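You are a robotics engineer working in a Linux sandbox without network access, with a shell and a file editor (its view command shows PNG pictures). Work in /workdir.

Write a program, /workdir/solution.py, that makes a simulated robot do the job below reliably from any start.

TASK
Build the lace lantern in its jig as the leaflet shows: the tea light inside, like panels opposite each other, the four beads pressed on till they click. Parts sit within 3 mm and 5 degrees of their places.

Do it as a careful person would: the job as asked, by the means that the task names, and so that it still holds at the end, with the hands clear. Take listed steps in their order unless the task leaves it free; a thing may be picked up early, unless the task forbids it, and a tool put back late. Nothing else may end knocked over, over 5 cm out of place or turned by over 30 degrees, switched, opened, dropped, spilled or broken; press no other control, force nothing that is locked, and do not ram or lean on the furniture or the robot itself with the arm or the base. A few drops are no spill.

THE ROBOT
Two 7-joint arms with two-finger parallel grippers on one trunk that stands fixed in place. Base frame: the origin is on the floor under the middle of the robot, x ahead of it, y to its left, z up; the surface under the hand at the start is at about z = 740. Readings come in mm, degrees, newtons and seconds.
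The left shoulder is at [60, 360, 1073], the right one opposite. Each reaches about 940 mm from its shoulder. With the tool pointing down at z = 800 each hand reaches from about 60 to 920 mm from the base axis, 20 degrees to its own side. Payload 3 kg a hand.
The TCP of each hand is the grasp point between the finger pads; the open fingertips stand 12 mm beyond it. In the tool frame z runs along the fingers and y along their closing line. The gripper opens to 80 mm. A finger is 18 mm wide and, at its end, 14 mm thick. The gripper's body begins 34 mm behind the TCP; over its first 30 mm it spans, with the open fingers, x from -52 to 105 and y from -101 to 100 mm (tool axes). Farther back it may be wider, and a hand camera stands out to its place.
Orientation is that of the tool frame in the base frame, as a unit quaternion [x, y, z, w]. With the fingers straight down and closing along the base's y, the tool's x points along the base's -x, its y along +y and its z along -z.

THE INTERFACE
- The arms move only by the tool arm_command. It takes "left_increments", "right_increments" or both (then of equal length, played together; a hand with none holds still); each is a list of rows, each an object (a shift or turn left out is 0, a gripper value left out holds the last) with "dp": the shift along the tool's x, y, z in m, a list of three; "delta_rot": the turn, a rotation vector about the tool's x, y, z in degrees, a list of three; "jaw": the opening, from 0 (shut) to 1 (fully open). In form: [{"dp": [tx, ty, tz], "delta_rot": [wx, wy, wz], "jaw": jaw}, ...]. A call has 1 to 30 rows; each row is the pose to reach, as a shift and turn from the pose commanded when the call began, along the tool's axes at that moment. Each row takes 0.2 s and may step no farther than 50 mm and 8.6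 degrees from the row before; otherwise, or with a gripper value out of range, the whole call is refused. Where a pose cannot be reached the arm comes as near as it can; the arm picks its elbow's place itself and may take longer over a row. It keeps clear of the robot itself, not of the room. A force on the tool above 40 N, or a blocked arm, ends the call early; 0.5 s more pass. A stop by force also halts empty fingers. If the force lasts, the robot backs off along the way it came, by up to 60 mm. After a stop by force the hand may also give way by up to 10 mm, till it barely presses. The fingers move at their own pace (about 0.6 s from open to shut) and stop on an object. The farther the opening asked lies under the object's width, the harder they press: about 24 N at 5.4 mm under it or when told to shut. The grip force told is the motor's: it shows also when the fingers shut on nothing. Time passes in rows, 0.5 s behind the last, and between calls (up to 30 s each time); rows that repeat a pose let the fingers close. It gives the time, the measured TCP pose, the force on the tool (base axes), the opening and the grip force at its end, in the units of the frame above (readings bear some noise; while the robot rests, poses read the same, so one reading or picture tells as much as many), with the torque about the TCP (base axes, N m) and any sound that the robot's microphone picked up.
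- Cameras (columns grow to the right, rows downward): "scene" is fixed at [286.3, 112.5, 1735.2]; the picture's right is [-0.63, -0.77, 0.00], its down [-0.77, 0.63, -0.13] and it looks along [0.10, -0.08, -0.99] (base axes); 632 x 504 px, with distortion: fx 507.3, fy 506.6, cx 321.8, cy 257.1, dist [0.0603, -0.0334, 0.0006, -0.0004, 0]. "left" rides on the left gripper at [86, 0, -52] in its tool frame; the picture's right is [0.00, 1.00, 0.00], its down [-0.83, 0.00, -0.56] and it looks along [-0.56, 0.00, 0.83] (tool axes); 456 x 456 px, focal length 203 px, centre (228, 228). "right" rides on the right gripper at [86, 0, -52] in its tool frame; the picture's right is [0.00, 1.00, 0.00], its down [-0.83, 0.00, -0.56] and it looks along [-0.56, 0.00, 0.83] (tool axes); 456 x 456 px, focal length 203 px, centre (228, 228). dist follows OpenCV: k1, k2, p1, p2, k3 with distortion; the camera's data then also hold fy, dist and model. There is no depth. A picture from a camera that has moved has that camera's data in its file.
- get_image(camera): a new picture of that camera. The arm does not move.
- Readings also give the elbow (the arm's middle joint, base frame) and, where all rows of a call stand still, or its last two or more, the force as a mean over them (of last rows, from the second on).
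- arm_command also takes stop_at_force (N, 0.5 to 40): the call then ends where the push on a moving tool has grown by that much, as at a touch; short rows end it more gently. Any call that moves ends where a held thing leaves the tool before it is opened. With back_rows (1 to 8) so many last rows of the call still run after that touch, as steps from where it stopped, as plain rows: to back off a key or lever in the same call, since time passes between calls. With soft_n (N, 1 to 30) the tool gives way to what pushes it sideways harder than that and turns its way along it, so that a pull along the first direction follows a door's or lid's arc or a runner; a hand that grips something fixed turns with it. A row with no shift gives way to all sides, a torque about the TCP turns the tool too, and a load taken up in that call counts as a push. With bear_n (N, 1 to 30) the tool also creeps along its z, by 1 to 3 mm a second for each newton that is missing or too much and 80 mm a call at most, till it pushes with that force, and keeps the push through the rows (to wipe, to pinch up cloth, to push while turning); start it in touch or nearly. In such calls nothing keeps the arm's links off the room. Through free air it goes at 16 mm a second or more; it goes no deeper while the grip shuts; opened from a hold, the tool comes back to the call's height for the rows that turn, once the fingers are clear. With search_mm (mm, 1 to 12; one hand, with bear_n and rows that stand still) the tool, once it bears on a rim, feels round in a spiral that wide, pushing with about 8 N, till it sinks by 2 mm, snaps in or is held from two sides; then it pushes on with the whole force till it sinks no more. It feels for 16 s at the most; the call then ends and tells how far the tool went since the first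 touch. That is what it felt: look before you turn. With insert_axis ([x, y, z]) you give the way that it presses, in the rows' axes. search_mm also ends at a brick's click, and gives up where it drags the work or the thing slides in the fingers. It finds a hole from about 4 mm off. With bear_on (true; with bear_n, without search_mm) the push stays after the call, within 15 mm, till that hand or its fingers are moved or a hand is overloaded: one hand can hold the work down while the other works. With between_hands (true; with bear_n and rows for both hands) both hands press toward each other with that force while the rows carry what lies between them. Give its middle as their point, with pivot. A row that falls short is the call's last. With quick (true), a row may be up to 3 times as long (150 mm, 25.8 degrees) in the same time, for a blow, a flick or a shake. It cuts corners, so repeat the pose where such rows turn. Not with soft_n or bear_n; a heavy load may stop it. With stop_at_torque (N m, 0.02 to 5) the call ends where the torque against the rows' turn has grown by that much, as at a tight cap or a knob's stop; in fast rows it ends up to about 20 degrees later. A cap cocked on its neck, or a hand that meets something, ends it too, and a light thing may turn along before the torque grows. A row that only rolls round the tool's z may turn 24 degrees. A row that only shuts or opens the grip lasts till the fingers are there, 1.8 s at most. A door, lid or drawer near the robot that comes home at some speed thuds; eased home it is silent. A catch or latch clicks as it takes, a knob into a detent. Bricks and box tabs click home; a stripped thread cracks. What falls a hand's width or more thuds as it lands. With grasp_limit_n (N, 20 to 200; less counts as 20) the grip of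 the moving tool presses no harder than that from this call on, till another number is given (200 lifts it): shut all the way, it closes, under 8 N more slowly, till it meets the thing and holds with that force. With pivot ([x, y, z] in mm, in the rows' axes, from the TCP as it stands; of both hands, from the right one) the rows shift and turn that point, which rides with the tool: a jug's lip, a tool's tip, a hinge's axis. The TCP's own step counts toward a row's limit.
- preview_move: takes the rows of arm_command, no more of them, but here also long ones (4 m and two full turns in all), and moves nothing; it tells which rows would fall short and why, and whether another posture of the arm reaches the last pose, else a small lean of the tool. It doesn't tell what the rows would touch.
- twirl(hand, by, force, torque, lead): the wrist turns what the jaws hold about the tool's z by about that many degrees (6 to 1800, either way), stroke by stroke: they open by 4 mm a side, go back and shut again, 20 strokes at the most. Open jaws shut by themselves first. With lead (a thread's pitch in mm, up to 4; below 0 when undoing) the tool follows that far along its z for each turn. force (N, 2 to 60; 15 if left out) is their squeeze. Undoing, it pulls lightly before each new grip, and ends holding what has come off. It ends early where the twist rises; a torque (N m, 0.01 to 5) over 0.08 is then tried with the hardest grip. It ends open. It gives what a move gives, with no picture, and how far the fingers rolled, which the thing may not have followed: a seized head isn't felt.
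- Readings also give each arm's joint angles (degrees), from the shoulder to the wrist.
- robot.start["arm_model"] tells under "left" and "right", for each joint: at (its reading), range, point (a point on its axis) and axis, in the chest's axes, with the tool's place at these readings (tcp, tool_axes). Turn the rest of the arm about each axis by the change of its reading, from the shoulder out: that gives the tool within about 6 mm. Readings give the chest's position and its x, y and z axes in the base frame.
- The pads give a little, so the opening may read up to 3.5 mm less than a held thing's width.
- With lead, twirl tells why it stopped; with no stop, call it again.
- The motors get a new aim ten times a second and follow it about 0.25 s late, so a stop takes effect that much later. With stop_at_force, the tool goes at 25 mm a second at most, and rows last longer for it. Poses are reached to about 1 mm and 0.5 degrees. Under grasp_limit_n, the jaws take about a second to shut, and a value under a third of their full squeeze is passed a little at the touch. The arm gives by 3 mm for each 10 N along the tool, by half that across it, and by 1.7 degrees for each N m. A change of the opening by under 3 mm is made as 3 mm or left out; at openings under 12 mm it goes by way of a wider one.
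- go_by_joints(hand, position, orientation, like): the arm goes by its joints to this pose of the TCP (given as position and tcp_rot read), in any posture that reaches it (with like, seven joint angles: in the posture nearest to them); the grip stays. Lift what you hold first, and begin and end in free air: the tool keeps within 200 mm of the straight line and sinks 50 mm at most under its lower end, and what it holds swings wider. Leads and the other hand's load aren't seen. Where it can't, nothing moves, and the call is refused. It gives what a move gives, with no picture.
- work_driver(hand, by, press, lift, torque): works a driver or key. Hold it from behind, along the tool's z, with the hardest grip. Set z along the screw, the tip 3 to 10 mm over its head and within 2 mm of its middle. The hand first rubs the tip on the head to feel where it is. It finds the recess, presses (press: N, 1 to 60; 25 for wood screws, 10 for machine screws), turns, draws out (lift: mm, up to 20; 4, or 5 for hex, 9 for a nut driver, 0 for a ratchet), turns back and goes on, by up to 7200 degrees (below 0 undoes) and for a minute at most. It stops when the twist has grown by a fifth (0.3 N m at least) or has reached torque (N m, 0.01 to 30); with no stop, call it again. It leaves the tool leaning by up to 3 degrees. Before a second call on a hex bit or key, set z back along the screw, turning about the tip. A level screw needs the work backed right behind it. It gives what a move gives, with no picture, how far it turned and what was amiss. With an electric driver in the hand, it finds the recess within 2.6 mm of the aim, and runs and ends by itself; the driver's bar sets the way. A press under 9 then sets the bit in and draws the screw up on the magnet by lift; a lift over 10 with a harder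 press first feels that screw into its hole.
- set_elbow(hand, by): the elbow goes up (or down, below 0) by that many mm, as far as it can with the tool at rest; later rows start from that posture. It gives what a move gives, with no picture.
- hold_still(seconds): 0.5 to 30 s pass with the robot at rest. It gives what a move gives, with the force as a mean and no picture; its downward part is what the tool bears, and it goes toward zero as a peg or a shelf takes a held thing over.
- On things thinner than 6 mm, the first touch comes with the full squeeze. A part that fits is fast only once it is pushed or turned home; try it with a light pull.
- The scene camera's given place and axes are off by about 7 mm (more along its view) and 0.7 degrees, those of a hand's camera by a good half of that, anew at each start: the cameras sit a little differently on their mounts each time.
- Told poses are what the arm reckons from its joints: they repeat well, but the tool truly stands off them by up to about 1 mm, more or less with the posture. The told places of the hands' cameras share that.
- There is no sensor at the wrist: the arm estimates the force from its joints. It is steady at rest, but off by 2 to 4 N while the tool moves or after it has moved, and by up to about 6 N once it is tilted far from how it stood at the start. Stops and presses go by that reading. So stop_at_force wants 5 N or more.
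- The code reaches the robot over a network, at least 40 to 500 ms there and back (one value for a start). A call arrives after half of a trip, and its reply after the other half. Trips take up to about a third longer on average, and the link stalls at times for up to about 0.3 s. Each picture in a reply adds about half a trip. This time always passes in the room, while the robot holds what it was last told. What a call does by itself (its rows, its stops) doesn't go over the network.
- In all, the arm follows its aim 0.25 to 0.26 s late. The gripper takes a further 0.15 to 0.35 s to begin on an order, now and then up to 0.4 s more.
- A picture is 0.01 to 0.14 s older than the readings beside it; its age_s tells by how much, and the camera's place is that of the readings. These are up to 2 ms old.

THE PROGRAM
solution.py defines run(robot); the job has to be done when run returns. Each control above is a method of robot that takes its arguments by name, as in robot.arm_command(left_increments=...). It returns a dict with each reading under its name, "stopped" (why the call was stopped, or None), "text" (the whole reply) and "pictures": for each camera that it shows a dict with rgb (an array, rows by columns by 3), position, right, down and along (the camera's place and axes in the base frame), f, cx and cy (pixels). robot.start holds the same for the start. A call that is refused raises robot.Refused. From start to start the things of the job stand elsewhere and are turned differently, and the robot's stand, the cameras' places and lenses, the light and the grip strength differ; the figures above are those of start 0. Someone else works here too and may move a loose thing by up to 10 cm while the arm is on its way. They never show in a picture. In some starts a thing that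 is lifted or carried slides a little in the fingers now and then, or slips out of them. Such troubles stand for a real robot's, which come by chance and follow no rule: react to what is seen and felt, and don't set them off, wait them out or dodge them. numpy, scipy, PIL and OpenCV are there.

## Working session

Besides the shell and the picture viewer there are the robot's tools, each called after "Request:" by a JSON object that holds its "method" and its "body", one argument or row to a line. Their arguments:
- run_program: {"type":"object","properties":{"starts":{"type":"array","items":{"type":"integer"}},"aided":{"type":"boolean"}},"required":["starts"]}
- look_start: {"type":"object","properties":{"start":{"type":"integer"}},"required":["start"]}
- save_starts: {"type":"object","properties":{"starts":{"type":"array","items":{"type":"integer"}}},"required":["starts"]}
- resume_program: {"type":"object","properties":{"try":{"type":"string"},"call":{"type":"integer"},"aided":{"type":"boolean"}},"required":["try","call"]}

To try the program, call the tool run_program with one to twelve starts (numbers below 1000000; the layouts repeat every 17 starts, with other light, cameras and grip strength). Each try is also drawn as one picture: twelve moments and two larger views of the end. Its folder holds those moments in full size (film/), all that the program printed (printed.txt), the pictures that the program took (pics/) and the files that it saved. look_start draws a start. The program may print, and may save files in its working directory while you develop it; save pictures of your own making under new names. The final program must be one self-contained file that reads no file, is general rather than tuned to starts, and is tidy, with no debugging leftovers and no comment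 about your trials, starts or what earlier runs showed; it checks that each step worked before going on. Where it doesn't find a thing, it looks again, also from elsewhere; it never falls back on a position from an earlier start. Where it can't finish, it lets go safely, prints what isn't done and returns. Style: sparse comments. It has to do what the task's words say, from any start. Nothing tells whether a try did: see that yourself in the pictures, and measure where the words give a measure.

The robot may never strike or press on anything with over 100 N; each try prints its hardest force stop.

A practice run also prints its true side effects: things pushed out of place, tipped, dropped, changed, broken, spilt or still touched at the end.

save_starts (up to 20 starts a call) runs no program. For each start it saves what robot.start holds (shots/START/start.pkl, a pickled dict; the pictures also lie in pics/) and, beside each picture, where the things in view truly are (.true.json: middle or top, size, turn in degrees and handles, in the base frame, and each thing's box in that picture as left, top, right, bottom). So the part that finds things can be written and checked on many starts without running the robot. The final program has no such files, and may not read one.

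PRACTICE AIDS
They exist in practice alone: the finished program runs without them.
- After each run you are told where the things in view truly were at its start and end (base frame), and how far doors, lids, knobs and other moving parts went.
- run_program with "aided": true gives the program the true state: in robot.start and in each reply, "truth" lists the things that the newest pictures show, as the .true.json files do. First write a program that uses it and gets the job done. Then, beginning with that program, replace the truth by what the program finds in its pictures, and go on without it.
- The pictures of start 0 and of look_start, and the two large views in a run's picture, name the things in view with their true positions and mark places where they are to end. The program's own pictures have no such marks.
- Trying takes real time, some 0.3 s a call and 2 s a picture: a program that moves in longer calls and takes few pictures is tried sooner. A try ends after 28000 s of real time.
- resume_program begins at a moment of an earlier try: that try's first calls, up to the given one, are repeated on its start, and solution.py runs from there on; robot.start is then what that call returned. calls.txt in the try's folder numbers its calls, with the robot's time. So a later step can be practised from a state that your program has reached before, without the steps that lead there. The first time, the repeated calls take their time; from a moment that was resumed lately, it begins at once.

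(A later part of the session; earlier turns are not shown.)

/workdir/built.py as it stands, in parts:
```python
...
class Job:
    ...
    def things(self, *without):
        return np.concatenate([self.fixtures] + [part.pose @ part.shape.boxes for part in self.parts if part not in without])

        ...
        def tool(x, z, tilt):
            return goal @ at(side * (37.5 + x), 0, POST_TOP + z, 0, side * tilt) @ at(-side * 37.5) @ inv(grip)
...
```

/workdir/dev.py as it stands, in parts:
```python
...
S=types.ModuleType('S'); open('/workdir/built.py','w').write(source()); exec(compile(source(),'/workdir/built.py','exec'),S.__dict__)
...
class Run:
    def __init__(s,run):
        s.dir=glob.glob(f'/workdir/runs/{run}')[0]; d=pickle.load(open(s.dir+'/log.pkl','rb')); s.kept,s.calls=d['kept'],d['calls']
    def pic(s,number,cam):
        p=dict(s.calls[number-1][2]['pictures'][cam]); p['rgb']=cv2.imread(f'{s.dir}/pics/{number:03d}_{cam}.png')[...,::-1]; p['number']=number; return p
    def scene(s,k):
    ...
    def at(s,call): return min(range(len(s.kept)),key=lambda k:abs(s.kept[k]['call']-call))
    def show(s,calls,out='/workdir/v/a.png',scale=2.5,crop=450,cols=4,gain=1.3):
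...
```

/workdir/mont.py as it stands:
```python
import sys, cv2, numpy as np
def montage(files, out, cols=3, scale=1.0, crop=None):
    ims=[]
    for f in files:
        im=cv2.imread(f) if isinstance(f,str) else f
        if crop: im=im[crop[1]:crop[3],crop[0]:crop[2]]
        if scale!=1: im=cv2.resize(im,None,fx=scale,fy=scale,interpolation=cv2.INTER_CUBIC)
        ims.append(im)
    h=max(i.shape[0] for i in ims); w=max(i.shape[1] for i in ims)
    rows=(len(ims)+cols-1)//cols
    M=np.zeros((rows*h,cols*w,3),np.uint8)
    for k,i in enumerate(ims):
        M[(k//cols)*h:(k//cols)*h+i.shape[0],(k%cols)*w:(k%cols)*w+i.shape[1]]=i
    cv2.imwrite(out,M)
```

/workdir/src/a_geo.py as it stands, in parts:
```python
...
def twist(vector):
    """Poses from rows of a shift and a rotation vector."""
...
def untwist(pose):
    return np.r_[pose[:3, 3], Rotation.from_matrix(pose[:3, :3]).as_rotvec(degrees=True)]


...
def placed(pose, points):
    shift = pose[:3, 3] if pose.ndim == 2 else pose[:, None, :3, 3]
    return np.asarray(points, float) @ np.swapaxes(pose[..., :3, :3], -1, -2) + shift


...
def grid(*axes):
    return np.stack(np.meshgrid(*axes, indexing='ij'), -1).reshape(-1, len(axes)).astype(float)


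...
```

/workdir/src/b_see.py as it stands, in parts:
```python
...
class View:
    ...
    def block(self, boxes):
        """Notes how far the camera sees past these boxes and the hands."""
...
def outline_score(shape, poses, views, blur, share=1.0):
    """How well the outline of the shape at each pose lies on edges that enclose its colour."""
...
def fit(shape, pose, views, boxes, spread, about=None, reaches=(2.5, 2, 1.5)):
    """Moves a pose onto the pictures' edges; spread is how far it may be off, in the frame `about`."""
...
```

View /workdir/runs/013_start0/film.png

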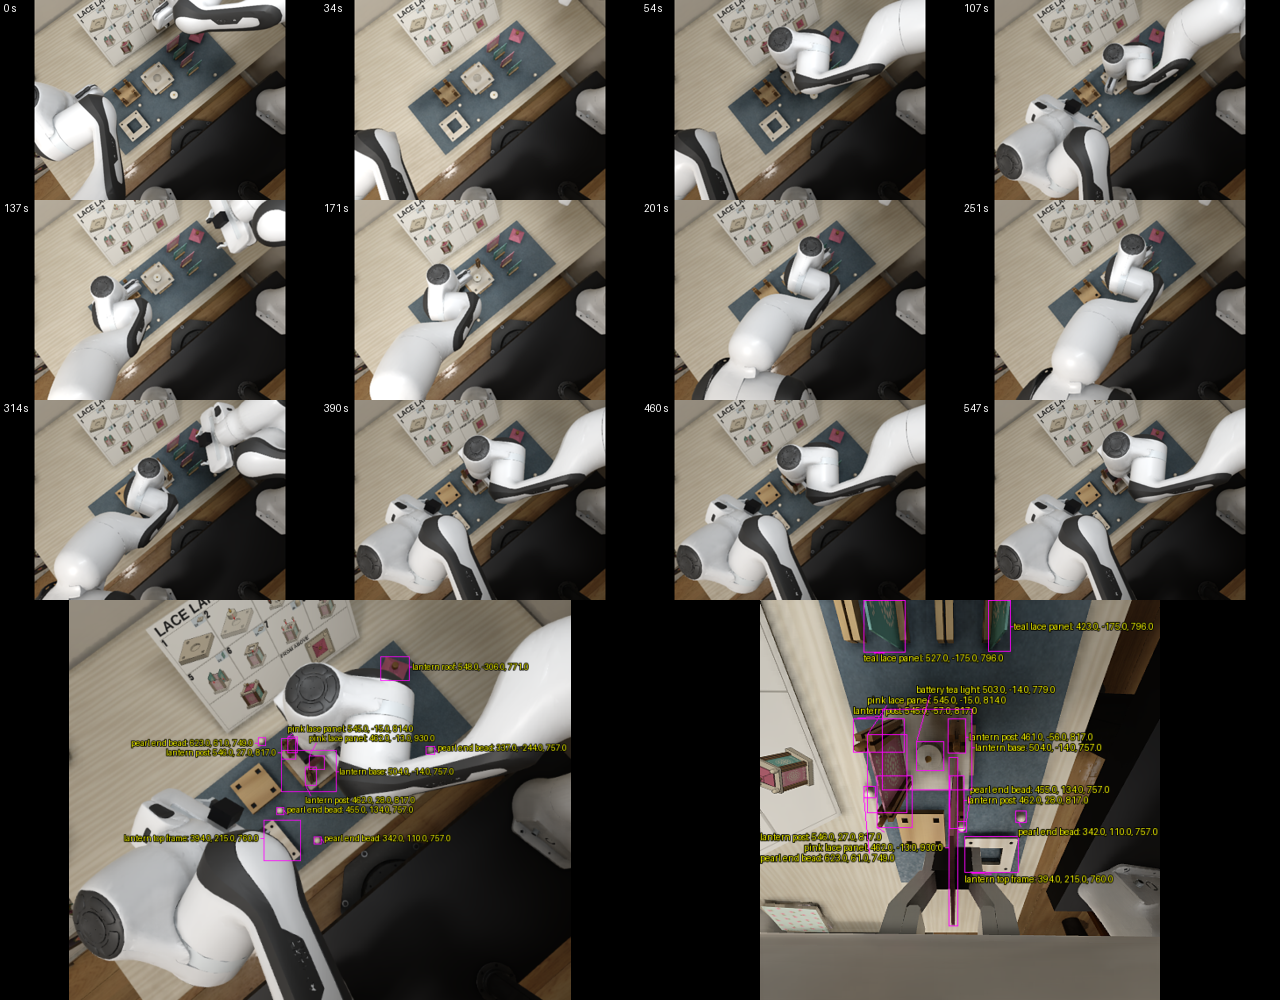

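```bash
cd /workdir && export OMP_NUM_THREADS=1 OPENBLAS_NUM_THREADS=1 && python3 -c "
from dev import *
r=Run('013_start0'); r.show([77,80,100,103],scale=3,crop=480)
r.show([231,234,261,264],out='/workdir/v/b.png',scale=2,crop=480)
"
```

```text
[ WARN:0@0.516] global loadsave.cpp:275 findDecoder imread_('/workdir/runs/013_start0/pics/076_left.png'): can't open/read file: check file path/integrity
Traceback (most recent call last):
  File "<string>", line 3, in <module>
    r=Run('013_start0'); r.show([77,80,100,103],scale=3,crop=480)
                         ~~~~~~^^^^^^^^^^^^^^^^^^^^^^^^^^^^^^^^^^
  File "/workdir/dev.py", line 78, in show
    e,job,views,part=s.scene(s.at(c))
                     ~~~~~~~^^^^^^^^^
  File "/workdir/dev.py", line 71, in scene
    w=S.View(s.pic(v['number'],v['arm']),arms[v['arm']],[(arms[n],h) for n,h in v['hands']]); w.own_error=v['own_error']; views.append(w)
             ~~~~~^^^^^^^^^^^^^^^^^^^^^^
  File "/workdir/dev.py", line 61, in pic
    p=dict(s.calls[number-1][2]['pictures'][cam]); p['rgb']=cv2.imread(f'{s.dir}/pics/{number:03d}_{cam}.png')[...,::-1]; p['number']=number; return p
                                                            ~~~~~~~~~~~~~~~~~~~~~~~~~~~~~~~~~~~~~~~~~~~~~~~~~~^^^^^^^^^^
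TypeError: 'NoneType' object is not subscriptable
```

View /workdir/v/a.png

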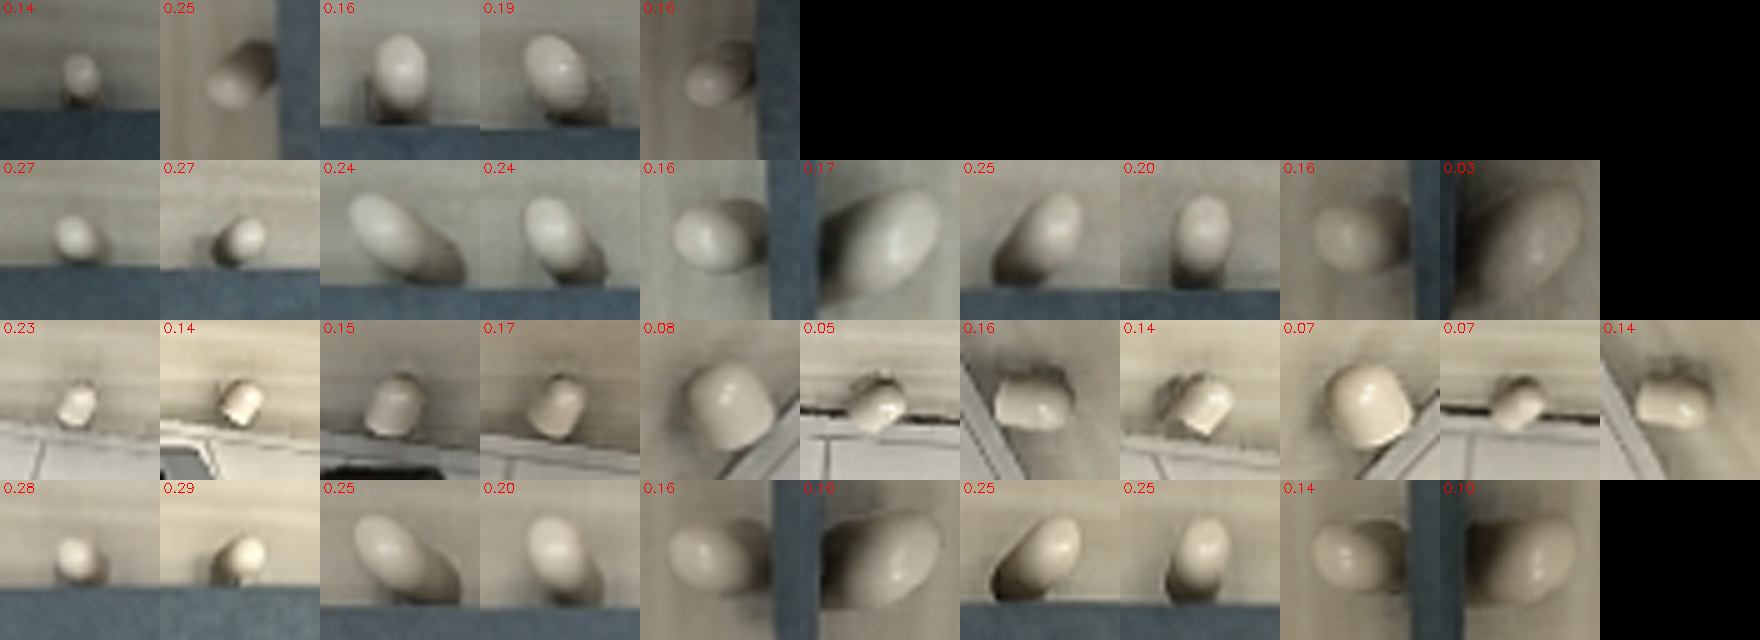

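View /workdir/v/b.png

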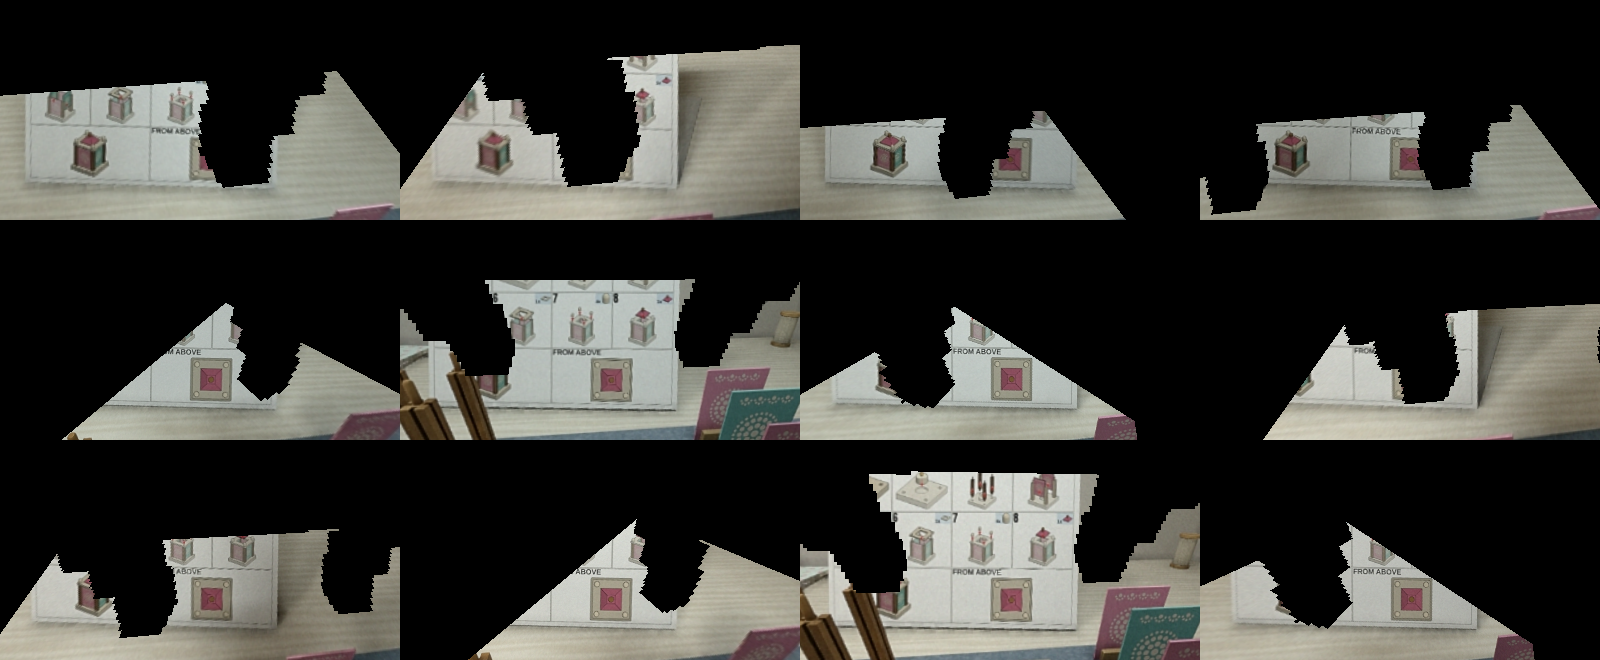

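```bash
cd /workdir && ls runs/013_start0/pics | grep png | head -30 | tr '\n' ' '; head -30 runs/013_start0/calls.txt | cut -c1-150
```

```text
000_left.png 000_right.png 000_scene.png 002_left.png 004_right.png 009_left.png 012_left.png 016_left.png 019_left.png 023_left.png 026_left.png 031_right.png 035_right.png 038_right.png 042_right.png 045_right.png 049_right.png 056_right.png 064_right.png 066_left.png 068_right.png 069_left.png 076_right.png 077_left.png 084_left.png 091_left.png 092_right.png 094_left.png 095_right.png 105_left.png 1 1.8 s arm_command
2 1.9 s get_image
3 3.8 s arm_command
4 3.9 s get_image
5 7.5 s arm_command
6 7.6 s preview_move
7 9.6 s arm_command
8 9.7 s get_image
9 9.9 s preview_move
10 11.5 s arm_command
11 11.6 s get_image
12 11.8 s preview_move
13 16.2 s arm_command
14 16.3 s get_image
15 16.5 s preview_move
16 20.9 s arm_command
17 21.0 s get_image
18 21.1 s preview_move
19 25.7 s arm_command
20 25.8 s get_image
21 26.0 s preview_move
22 29.4 s arm_command
23 29.5 s get_image
24 34.4 s arm_command
25 34.5 s preview_move
26 37.5 s arm_command
27 37.6 s get_image
28 37.7 s preview_move
29 39.9 s arm_command
30 40.0 s get_image
```

```bash
cd /workdir && export OMP_NUM_THREADS=1 OPENBLAS_NUM_THREADS=1 && python3 - <<'E'
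import re
s=open('dev.py').read()
s=s.replace("""p['rgb']=cv2.imread(f'{s.dir}/pics/{number:03d}_{cam}.png')[...,::-1]""","""p['rgb']=cv2.imread(s.files[number])[...,::-1]""")
s=s.replace("""s.kept,s.calls=d['kept'],d['calls']""","""s.kept,s.calls=d['kept'],d['calls']
        fs=sorted((f for f in glob.glob(s.dir+'/pics/*.png') if not f.split('/')[-1].startswith('000')),key=lambda f:int(f.split('/')[-1].split('_')[0]))
        ns=[k+1 for k,c in enumerate(s.calls) if c[2]['pictures']]; assert len(ns)==len(fs),(len(ns),len(fs)); s.files=dict(zip(ns,fs))""")
open('dev.py','w').write(s)
E
rm v/a.png v/b.png; python3 -c "
from dev import *
r=Run('013_start0'); r.show([77,80,100,103],scale=3,crop=480)
r.show([231,234,261,264],out='/workdir/v/b.png',scale=2,crop=480)
"
```

```text
(no output)
```

View /workdir/v/a.png

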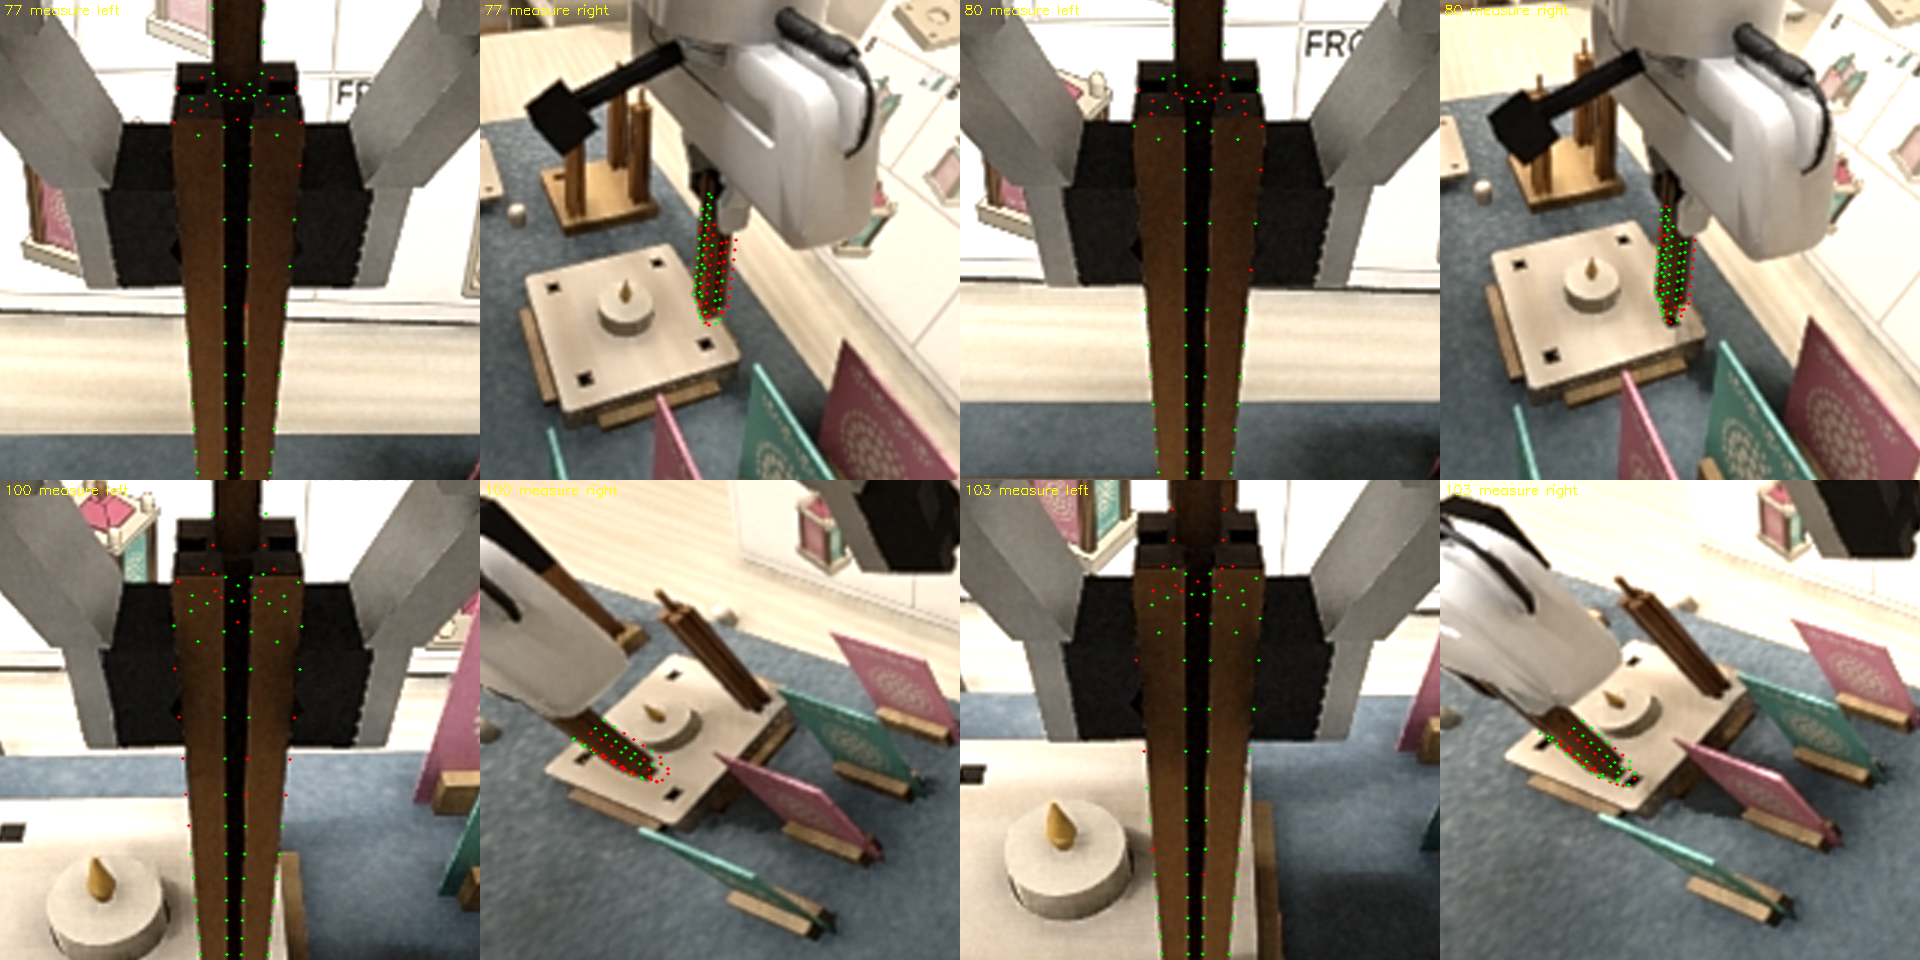

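View /workdir/v/b.png

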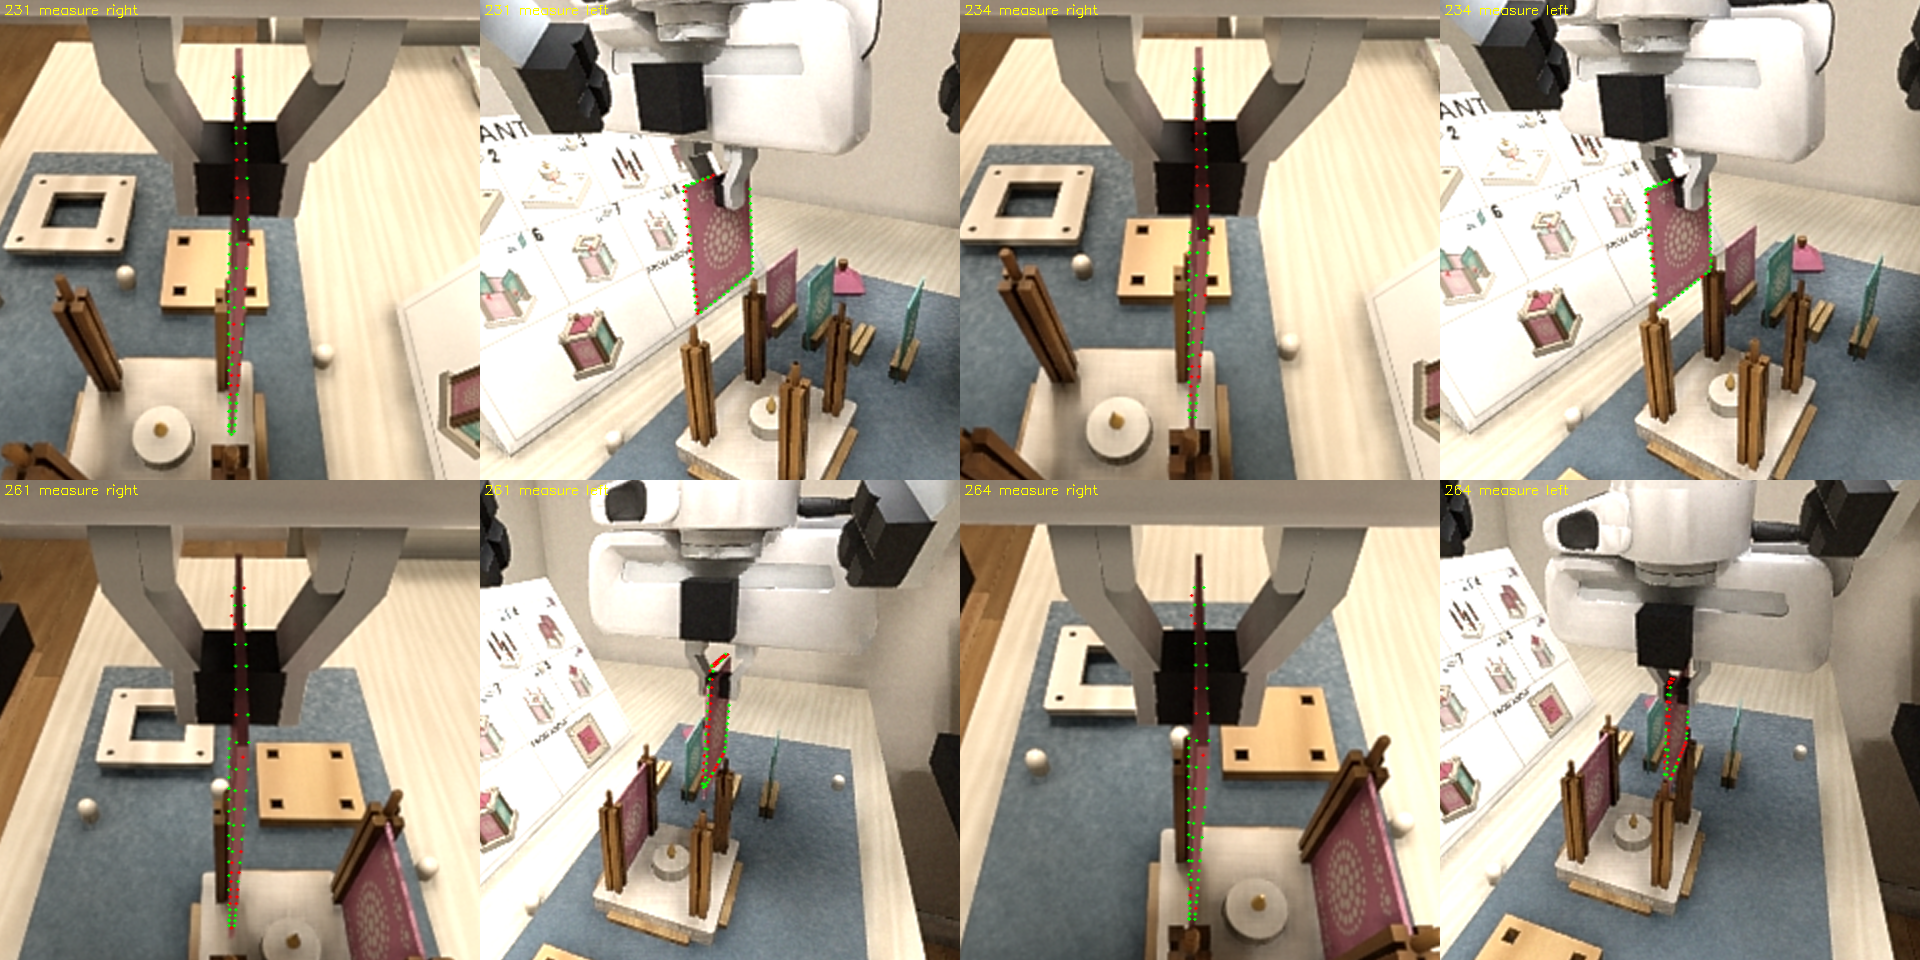

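```bash
cd /workdir && export OMP_NUM_THREADS=1 OPENBLAS_NUM_THREADS=1 && python3 -c "
from dev import *
r=Run('013_start0')
for a,b,h in ((103,112,'left'),(118,127,'left'),(203,212,'left'),(234,245,'right'),(264,275,'right')):
    for k in range(a,b):
        n,kw,o=r.calls[k]
        if n!='arm_command': continue
        T=np.eye(4); T[:3,:3]=S.Rotation.from_quat(o[h+'_tcp_rot']).as_matrix(); T[:3,3]=o[h+'_position']
        print(k+1,o['time_s'],np.array(o[h+'_position']),S.placed(T,[0,0,95]),np.array(o[h+'_contact_force']),np.array(o[h+'_joint angles']),o[h+'_tcp_rot'])
    print()
print(r.calls[111][2]['text'])
"
```

```text
104 178.2 [461.5 -57.4 872. ] [458.27 -56.85 777.06] [-1.8  1.2  0.7] [ 10.   27.6  36.6 119.1 -22.5  42.1  61.6] [-0.007, 1.0, 0.003, -0.017]
105 179.6 [461.7 -56.1 872.1] [458.47 -55.74 777.16] [-0.6  0.2 -0.4] [  9.8  27.5  36.6 119.3 -22.4  42.   61.4] [-0.006, 1.0, 0.002, -0.017]
106 181.0 [461.1 -56.8 871.4] [457.87 -56.44 776.46] [-0.4  0.9  0.1] [ 10.   27.6  36.5 119.2 -22.5  41.9  61.6] [-0.007, 1.0, 0.002, -0.017]
107 182.4 [461.7 -55.9 871.9] [458.47 -55.54 776.96] [-0.4  1.6  0.2] [  9.9  27.5  36.5 119.3 -22.4  42.   61.4] [-0.006, 1.0, 0.002, -0.017]
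108 183.8 [462.2 -56.5 871.2] [458.97 -56.14 776.26] [-0.2  0.4  1.4] [ 10.   27.7  36.4 119.1 -22.4  42.   61.4] [-0.006, 1.0, 0.002, -0.017]
109 185.2 [461.6 -57.  872.1] [458.37 -56.64 777.16] [-1.3  0.2  0.8] [ 10.1  27.6  36.4 119.1 -22.3  42.1  61.4] [-0.006, 1.0, 0.002, -0.017]
110 186.7 [462.2 -56.3 871.7] [458.97 -55.94 776.76] [-0.5  0.4  0.5] [ 10.   27.6  36.4 119.1 -22.4  42.   61.3] [-0.006, 1.0, 0.002, -0.017]
111 188.1 [462.  -56.5 871.5] [458.77 -56.14 776.56] [-1.2  0.1 -0.6] [ 10.1  27.6  36.3 119.2 -22.4  41.9  61.4] [-0.006, 1.0, 0.002, -0.017]
112 190.5 [461.9 -56.6 862.7] [458.67 -56.24 767.76] [-0.4  1.  -0.7] [ 10.7  28.6  35.5 119.1 -23.1  41.1  61.8] [-0.006, 1.0, 0.002, -0.017]

119 195.6 [461.1 -56.5 872.6] [459.2  -56.34 777.62] [-2.4 -0.8 -0.8] [ 11.   26.8  35.4 119.9 -22.4  40.8  63.1] [-0.018, 1.0, 0.001, -0.01]
120 197.0 [461.1 -56.3 871. ] [459.2  -56.14 776.02] [-2.  -0.9 -1. ] [ 11.1  26.9  35.2 119.9 -22.5  40.7  63.2] [-0.018, 1.0, 0.001, -0.01]
121 198.4 [461.  -56.2 871.2] [459.1  -56.04 776.22] [-2.2  0.  -0.9] [ 11.1  26.9  35.2 119.9 -22.5  40.7  63.1] [-0.018, 1.0, 0.001, -0.01]
122 199.8 [460.6 -56.8 871. ] [458.7  -56.64 776.02] [-2.5  0.   0.6] [ 11.2  26.9  35.2 119.9 -22.5  40.6  63.2] [-0.018, 1.0, 0.001, -0.01]
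123 201.2 [460.6 -56.7 871.3] [458.7  -56.54 776.32] [-2.   0.  -0.8] [ 11.2  26.9  35.2 120.  -22.5  40.6  63.2] [-0.018, 1.0, 0.001, -0.01]
124 202.6 [461.8 -56.  871.6] [459.9  -55.84 776.62] [-2.1  1.2 -0.4] [ 11.2  26.8  35.2 119.9 -22.4  40.7  63. ] [-0.018, 1.0, 0.001, -0.01]
125 204.0 [461.1 -57.  870.9] [459.2  -56.84 775.92] [-1.8  0.9 -1.3] [ 11.3  26.9  35.1 119.9 -22.5  40.7  63.2] [-0.018, 1.0, 0.001, -0.01]
126 205.4 [460.9 -56.9 870.5] [459.   -56.74 775.52] [-2.   0.9 -2. ] [ 11.4  27.   35.1 119.9 -22.5  40.6  63.2] [-0.018, 1.0, 0.001, -0.01]
127 208.0 [461.3 -56.7 861.9] [459.78 -56.54 766.91] [-0.6  0.   0.1] [ 12.1  27.9  34.1 119.9 -23.4  39.6  63.8] [-0.018, 1.0, 0.001, -0.008]

204 301.3 [462.4  29.9 866.3] [462.    29.23 771.3 ] [-1.8 -0.4 -0.7] [-12.3  23.7  49.8 132.1 -30.6  36.  -28.6] [0.702, 0.712, -0.004, 0.001]
205 302.7 [460.9  30.  865.1] [460.5   29.33 770.1 ] [-1.8  0.1 -1. ] [-12.1  23.7  49.6 132.3 -30.7  35.8 -28.4] [0.702, 0.712, -0.004, 0.001]
206 304.1 [461.8  29.1 865.4] [461.4   28.43 770.4 ] [-1.9 -0.9 -1.9] [-12.   23.8  49.6 132.1 -30.7  35.9 -28.5] [0.702, 0.712, -0.004, 0.001]
207 305.5 [461.1  30.4 865.1] [460.7   29.73 770.1 ] [-1.   0.1 -0.2] [-12.2  23.7  49.6 132.4 -30.6  35.7 -28.6] [0.702, 0.712, -0.004, 0.001]
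208 306.9 [461.9  29.5 865.5] [461.5   28.83 770.5 ] [-2.1  1.7  0. ] [-12.1  23.7  49.6 132.2 -30.6  35.9 -28.6] [0.702, 0.712, -0.004, 0.001]
209 308.3 [461.3  30.2 864.8] [460.9   29.53 769.8 ] [-2.2  1.2 -0.5] [-12.1  23.7  49.5 132.3 -30.7  35.7 -28.5] [0.702, 0.712, -0.004, 0.001]
210 309.7 [461.3  30.2 865.2] [460.9   29.53 770.2 ] [-2.2  0.8 -0.7] [-12.1  23.6  49.6 132.3 -30.6  35.8 -28.6] [0.702, 0.712, -0.004, 0.001]
211 311.1 [461.   30.  865.6] [460.6   29.33 770.6 ] [-2.2  0.7 -0.4] [-12.1  23.6  49.6 132.3 -30.5  35.8 -28.6] [0.702, 0.712, -0.004, 0.001]
212 314.2 [461.5  29.8 851.1] [461.1   29.13 756.1 ] [-2.5  1.2  1.3] [-10.1  25.5  47.1 132.  -33.   34.5 -26.9] [0.702, 0.712, -0.004, 0.001]

235 343.1 [544.6 -17.9 953.7] [545.14 -12.8  858.84] [0.4 0.5 0.9] [ 20.5  15.2  14.7 118.1  -2.   45.2 -53.9] [-0.707, 0.707, 0.017, 0.021]
236 344.5 [544.1 -16.9 953.3] [544.64 -11.8  858.44] [-0.3 -0.3  0.2] [ 20.6  15.3  14.8 118.   -2.1  45.1 -53.8] [-0.707, 0.707, 0.017, 0.021]
237 345.9 [544.9 -17.3 953.3] [545.44 -12.2  858.44] [0.7 0.3 1.1] [ 20.5  15.3  14.7 118.   -2.1  45.2 -53.9] [-0.707, 0.707, 0.017, 0.021]
238 347.3 [545.  -17.7 952.5] [545.54 -12.6  857.64] [-0.4 -0.6  0.2] [ 20.5  15.4  14.7 118.   -2.1  45.1 -53.9] [-0.707, 0.707, 0.017, 0.021]
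239 348.7 [543.9 -17.2 953.3] [544.44 -12.1  858.44] [ 0.2 -0.4  0.3] [ 20.6  15.3  14.8 118.1  -2.1  45.1 -53.8] [-0.707, 0.707, 0.017, 0.021]
240 350.1 [544.2 -16.9 953.9] [544.74 -11.8  859.04] [-0.2  0.3  1.4] [ 20.5  15.2  14.8 118.   -2.1  45.2 -53.8] [-0.707, 0.707, 0.017, 0.021]
241 351.5 [544.9 -17.6 952.5] [545.44 -12.5  857.64] [0.  1.  0.1] [ 20.5  15.4  14.7 118.   -2.1  45.1 -53.9] [-0.707, 0.707, 0.017, 0.021]
242 352.9 [544.  -17.8 953.3] [544.54 -12.7  858.44] [-0.8 -0.1  1.1] [ 20.5  15.2  14.8 118.2  -2.   45.1 -53.9] [-0.707, 0.707, 0.017, 0.021]
243 358.3 [543.8 -13.7 935.4] [544.2  -13.83 840.4 ] [ 0.  -0.1  1.4] [ 22.4  17.9  13.8 116.5  -6.1  46.1 -50.3] [0.707, -0.707, 0.002, -0.001]
244 363.1 [544.  -13.5 855. ] [544.4  -13.63 760.  ] [ 0.3 -0.2  0.1] [ 23.4  26.5  12.3 117.5  -9.4  36.8 -48. ] [0.708, -0.706, 0.002, -0.001]
245 364.6 [543.9 -13.5 851.7] [544.3  -13.63 756.7 ] [0.1 0.2 2.2] [ 23.5  26.9  12.2 117.5  -9.6  36.4 -47.9] [0.707, -0.707, 0.002, -0.001]

265 388.5 [461.2 -14.8 945.4] [460.65 -18.83 850.49] [0.9 1.4 0.1] [ 20.3   8.   21.  128.7  -6.2  45.8 -44.1] [-0.704, 0.709, -0.013, -0.017]
266 389.9 [461.2 -14.7 945.5] [460.65 -18.73 850.59] [0.8 0.4 0.1] [ 20.3   8.   21.  128.7  -6.2  45.8 -44.1] [-0.704, 0.709, -0.013, -0.017]
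267 391.3 [462.2 -15.1 945.6] [461.65 -19.13 850.69] [ 0.7 -0.7  0.1] [ 20.2   8.1  20.9 128.6  -6.2  45.9 -44.2] [-0.704, 0.709, -0.013, -0.017]
268 392.7 [461.2 -14.4 945.7] [460.65 -18.43 850.79] [-0.4 -0.5 -0.5] [ 20.3   8.1  21.  128.6  -6.2  45.8 -44.1] [-0.704, 0.709, -0.013, -0.017]
269 394.1 [462.1 -15.  945.5] [461.55 -19.03 850.59] [0.5 0.7 0.7] [ 20.2   8.1  20.9 128.6  -6.2  45.9 -44.2] [-0.704, 0.709, -0.013, -0.017]
270 395.5 [460.9 -15.3 945.1] [460.35 -19.33 850.19] [0.9 0.1 0.1] [ 20.2   8.   21.  128.9  -6.2  45.7 -44.2] [-0.704, 0.709, -0.013, -0.017]
271 396.9 [461.9 -14.3 946. ] [461.35 -18.33 851.09] [ 0.2 -0.2  0.4] [ 20.3   8.1  21.  128.6  -6.2  45.9 -44.1] [-0.704, 0.709, -0.013, -0.017]
272 398.3 [461.4 -15.3 946. ] [460.85 -19.33 851.09] [0.1 0.2 0.1] [ 20.2   7.9  21.  128.8  -6.2  45.8 -44.2] [-0.704, 0.709, -0.013, -0.017]
273 403.7 [462.2 -11.1 927.4] [461.36 -21.02 832.92] [ 0.4 -0.3  0.4] [ 21.8  11.6  20.3 126.6 -11.   47.5 -39.9] [-0.704, 0.709, -0.034, -0.04]
274 408.7 [462.5 -10.9 854.6] [462.33 -20.16 760.05] [-0.4  0.5  1.8] [ 23.2  20.1  18.1 127.7 -16.8  38.1 -35.4] [-0.704, 0.709, -0.034, -0.035]
275 410.1 [462.6 -11.  854.5] [462.16 -20.25 759.95] [-0.4  1.3  1.3] [ 23.1  20.2  18.2 127.6 -16.7  38.2 -35.6] [-0.704, 0.709, -0.033, -0.036]

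time_s: 190.5
left_position: [461.9, -56.6, 862.7]
left_tcp_rot: [-0.006, 1.0, 0.002, -0.017]
left_contact_force: [-0.4, 1.0, -0.7]
left_wrist_torque: [-0.05, -0.01, 0.12]
left_gripper_width: 15.8
left_grasp_force: 23.9
left_joint angles: [10.7, 28.6, 35.5, 119.1, -23.1, 41.1, 61.8]
left_elbow: [258.1, 274.1, 1317.9]
right_position: [470.0, -419.9, 1080.2]
right_tcp_rot: [-0.174, 0.985, 0.001, 0.0]
right_contact_force: [-0.3, -0.8, 0.6]
right_wrist_torque: [0.18, -0.03, -0.18]
right_gripper_width: 79.9
right_grasp_force: 0.1
right_joint angles: [-15.4, -23.8, 6.6, 141.7, 3.1, 62.0, -30.9]
right_elbow: [12.0, -337.0, 1395.0]
left joints allow a turn about the tool's z of: [290.0, -110.0]
chest position: [0.3, 0.1, 1073.0]
chest axes: [[1.0, 0.0, 0.0], [0.0, 1.0, 0.0], [0.0, 0.0, 1.0]]
stopped in row 9 (left hand): the force on the tool changed by as much as was asked; the commanded pose now lies on the row's line, as far along as the tool got
```

```bash
cd /workdir && export OMP_NUM_THREADS=1 OPENBLAS_NUM_THREADS=1
cat > t7.py <<'E'
from dev import *
from numpy.linalg import inv,norm
r=Run('013_start0')
for c in (77,80,100,103,178,200,231,234,261):
    e,job,views,part=r.scene(r.at(c)); tool=e['tool']; shape=part.shape
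    first=[k for k in r.kept if k['tag']=='measure' and k['part']==e['part'] and k['name']==e['name']][0]
    grip=first['grip']; boxes=job.things(part)
    for v in views: v.block(boxes)
    ch=S.grid(np.arange(-6,6.1,1.5),[0],np.arange(-9,25,1.5),[0],np.arange(-12,12.1,2),[0])
    out=[]
    for vs in (views[:1],views[1:]):
        sc=S.outline_score(shape,tool@S.twist(ch)@grip,vs,2.0)
        k=np.argmax(sc); k0=np.argmin(norm(ch,axis=1)); out.append((ch[k][[0,2,4]],round(sc[k],2),round(sc[k0],2)))
    p=S.fit(shape,tool@grip,views,boxes,[1,.7,1,.5,.8,1],tool,(3,2.5,2,1.5,1.5))
    print(c,e['name'],out,S.untwist(inv(tool)@p@inv(grip)),S.outline_score(shape,p[None],views[1:],1.2))
E
python3 t7.py
```

```text
77 post [(array([-6.,  3.,  0.]), np.float64(0.49), np.float64(0.45)), (array([ 6.,  3., -4.]), np.float64(0.43), np.float64(0.4))] [-0.3   1.5   0.26  0.25  0.54  0.66] [0.42]
80 post [(array([-4.5, 24. , -8. ]), np.float64(0.52), np.float64(0.46)), (array([ 4.5,  9. , -4. ]), np.float64(0.44), np.float64(0.39))] [-0.14  1.42  0.42  0.32  0.51  0.71] [0.38]
100 post [(array([-6.,  6.,  0.]), np.float64(0.56), np.float64(0.52)), (array([ 1.5, -3. , -2. ]), np.float64(0.43), np.float64(0.39))] [-1.14  0.95  0.07  0.31 -0.05  0.51] [0.43]
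103 post [(array([-6.,  6.,  2.]), np.float64(0.55), np.float64(0.52)), (array([ 1.5, -1.5, -2. ]), np.float64(0.43), np.float64(0.39))] [-1.36  1.09  0.11  0.3  -0.1   0.31] [0.43]
178 post [(array([-4.5,  6. , -2. ]), np.float64(0.55), np.float64(0.5)), (array([ 6. ,  4.5, -6. ]), np.float64(0.34), np.float64(0.27))] [-1.43  0.78  0.11  0.32  0.23  0.33] [0.24]
200 post [(array([ 4.5,  3. , -6. ]), np.float64(0.52), np.float64(0.48)), (array([3., 0., 0.]), np.float64(0.52), np.float64(0.46))] [-0.82 -0.86 -0.4  -0.04 -0.    0.82] [0.47]
231 pink panel [(array([  3.,  -9., -10.]), np.float64(0.36), np.float64(0.28)), (array([ 1.5, -1.5,  0. ]), np.float64(0.61), np.float64(0.57))] [ 1.12 -0.6  -0.63 -0.04 -0.26  0.1 ] [0.6]
234 pink panel [(array([  0.,  -9., -12.]), np.float64(0.37), np.float64(0.31)), (array([ 1.5, -3. ,  2. ]), np.float64(0.54), np.float64(0.49))] [ 1.35 -0.52 -0.56 -0.07 -0.18  0.16] [0.56]
261 pink panel [(array([  3.,  -9., -10.]), np.float64(0.4), np.float64(0.37)), (array([ 6., -3., -6.]), np.float64(0.43), np.float64(0.38))] [ 0.35 -0.18 -0.32  0.06 -0.34 -0.11] [0.41]
```

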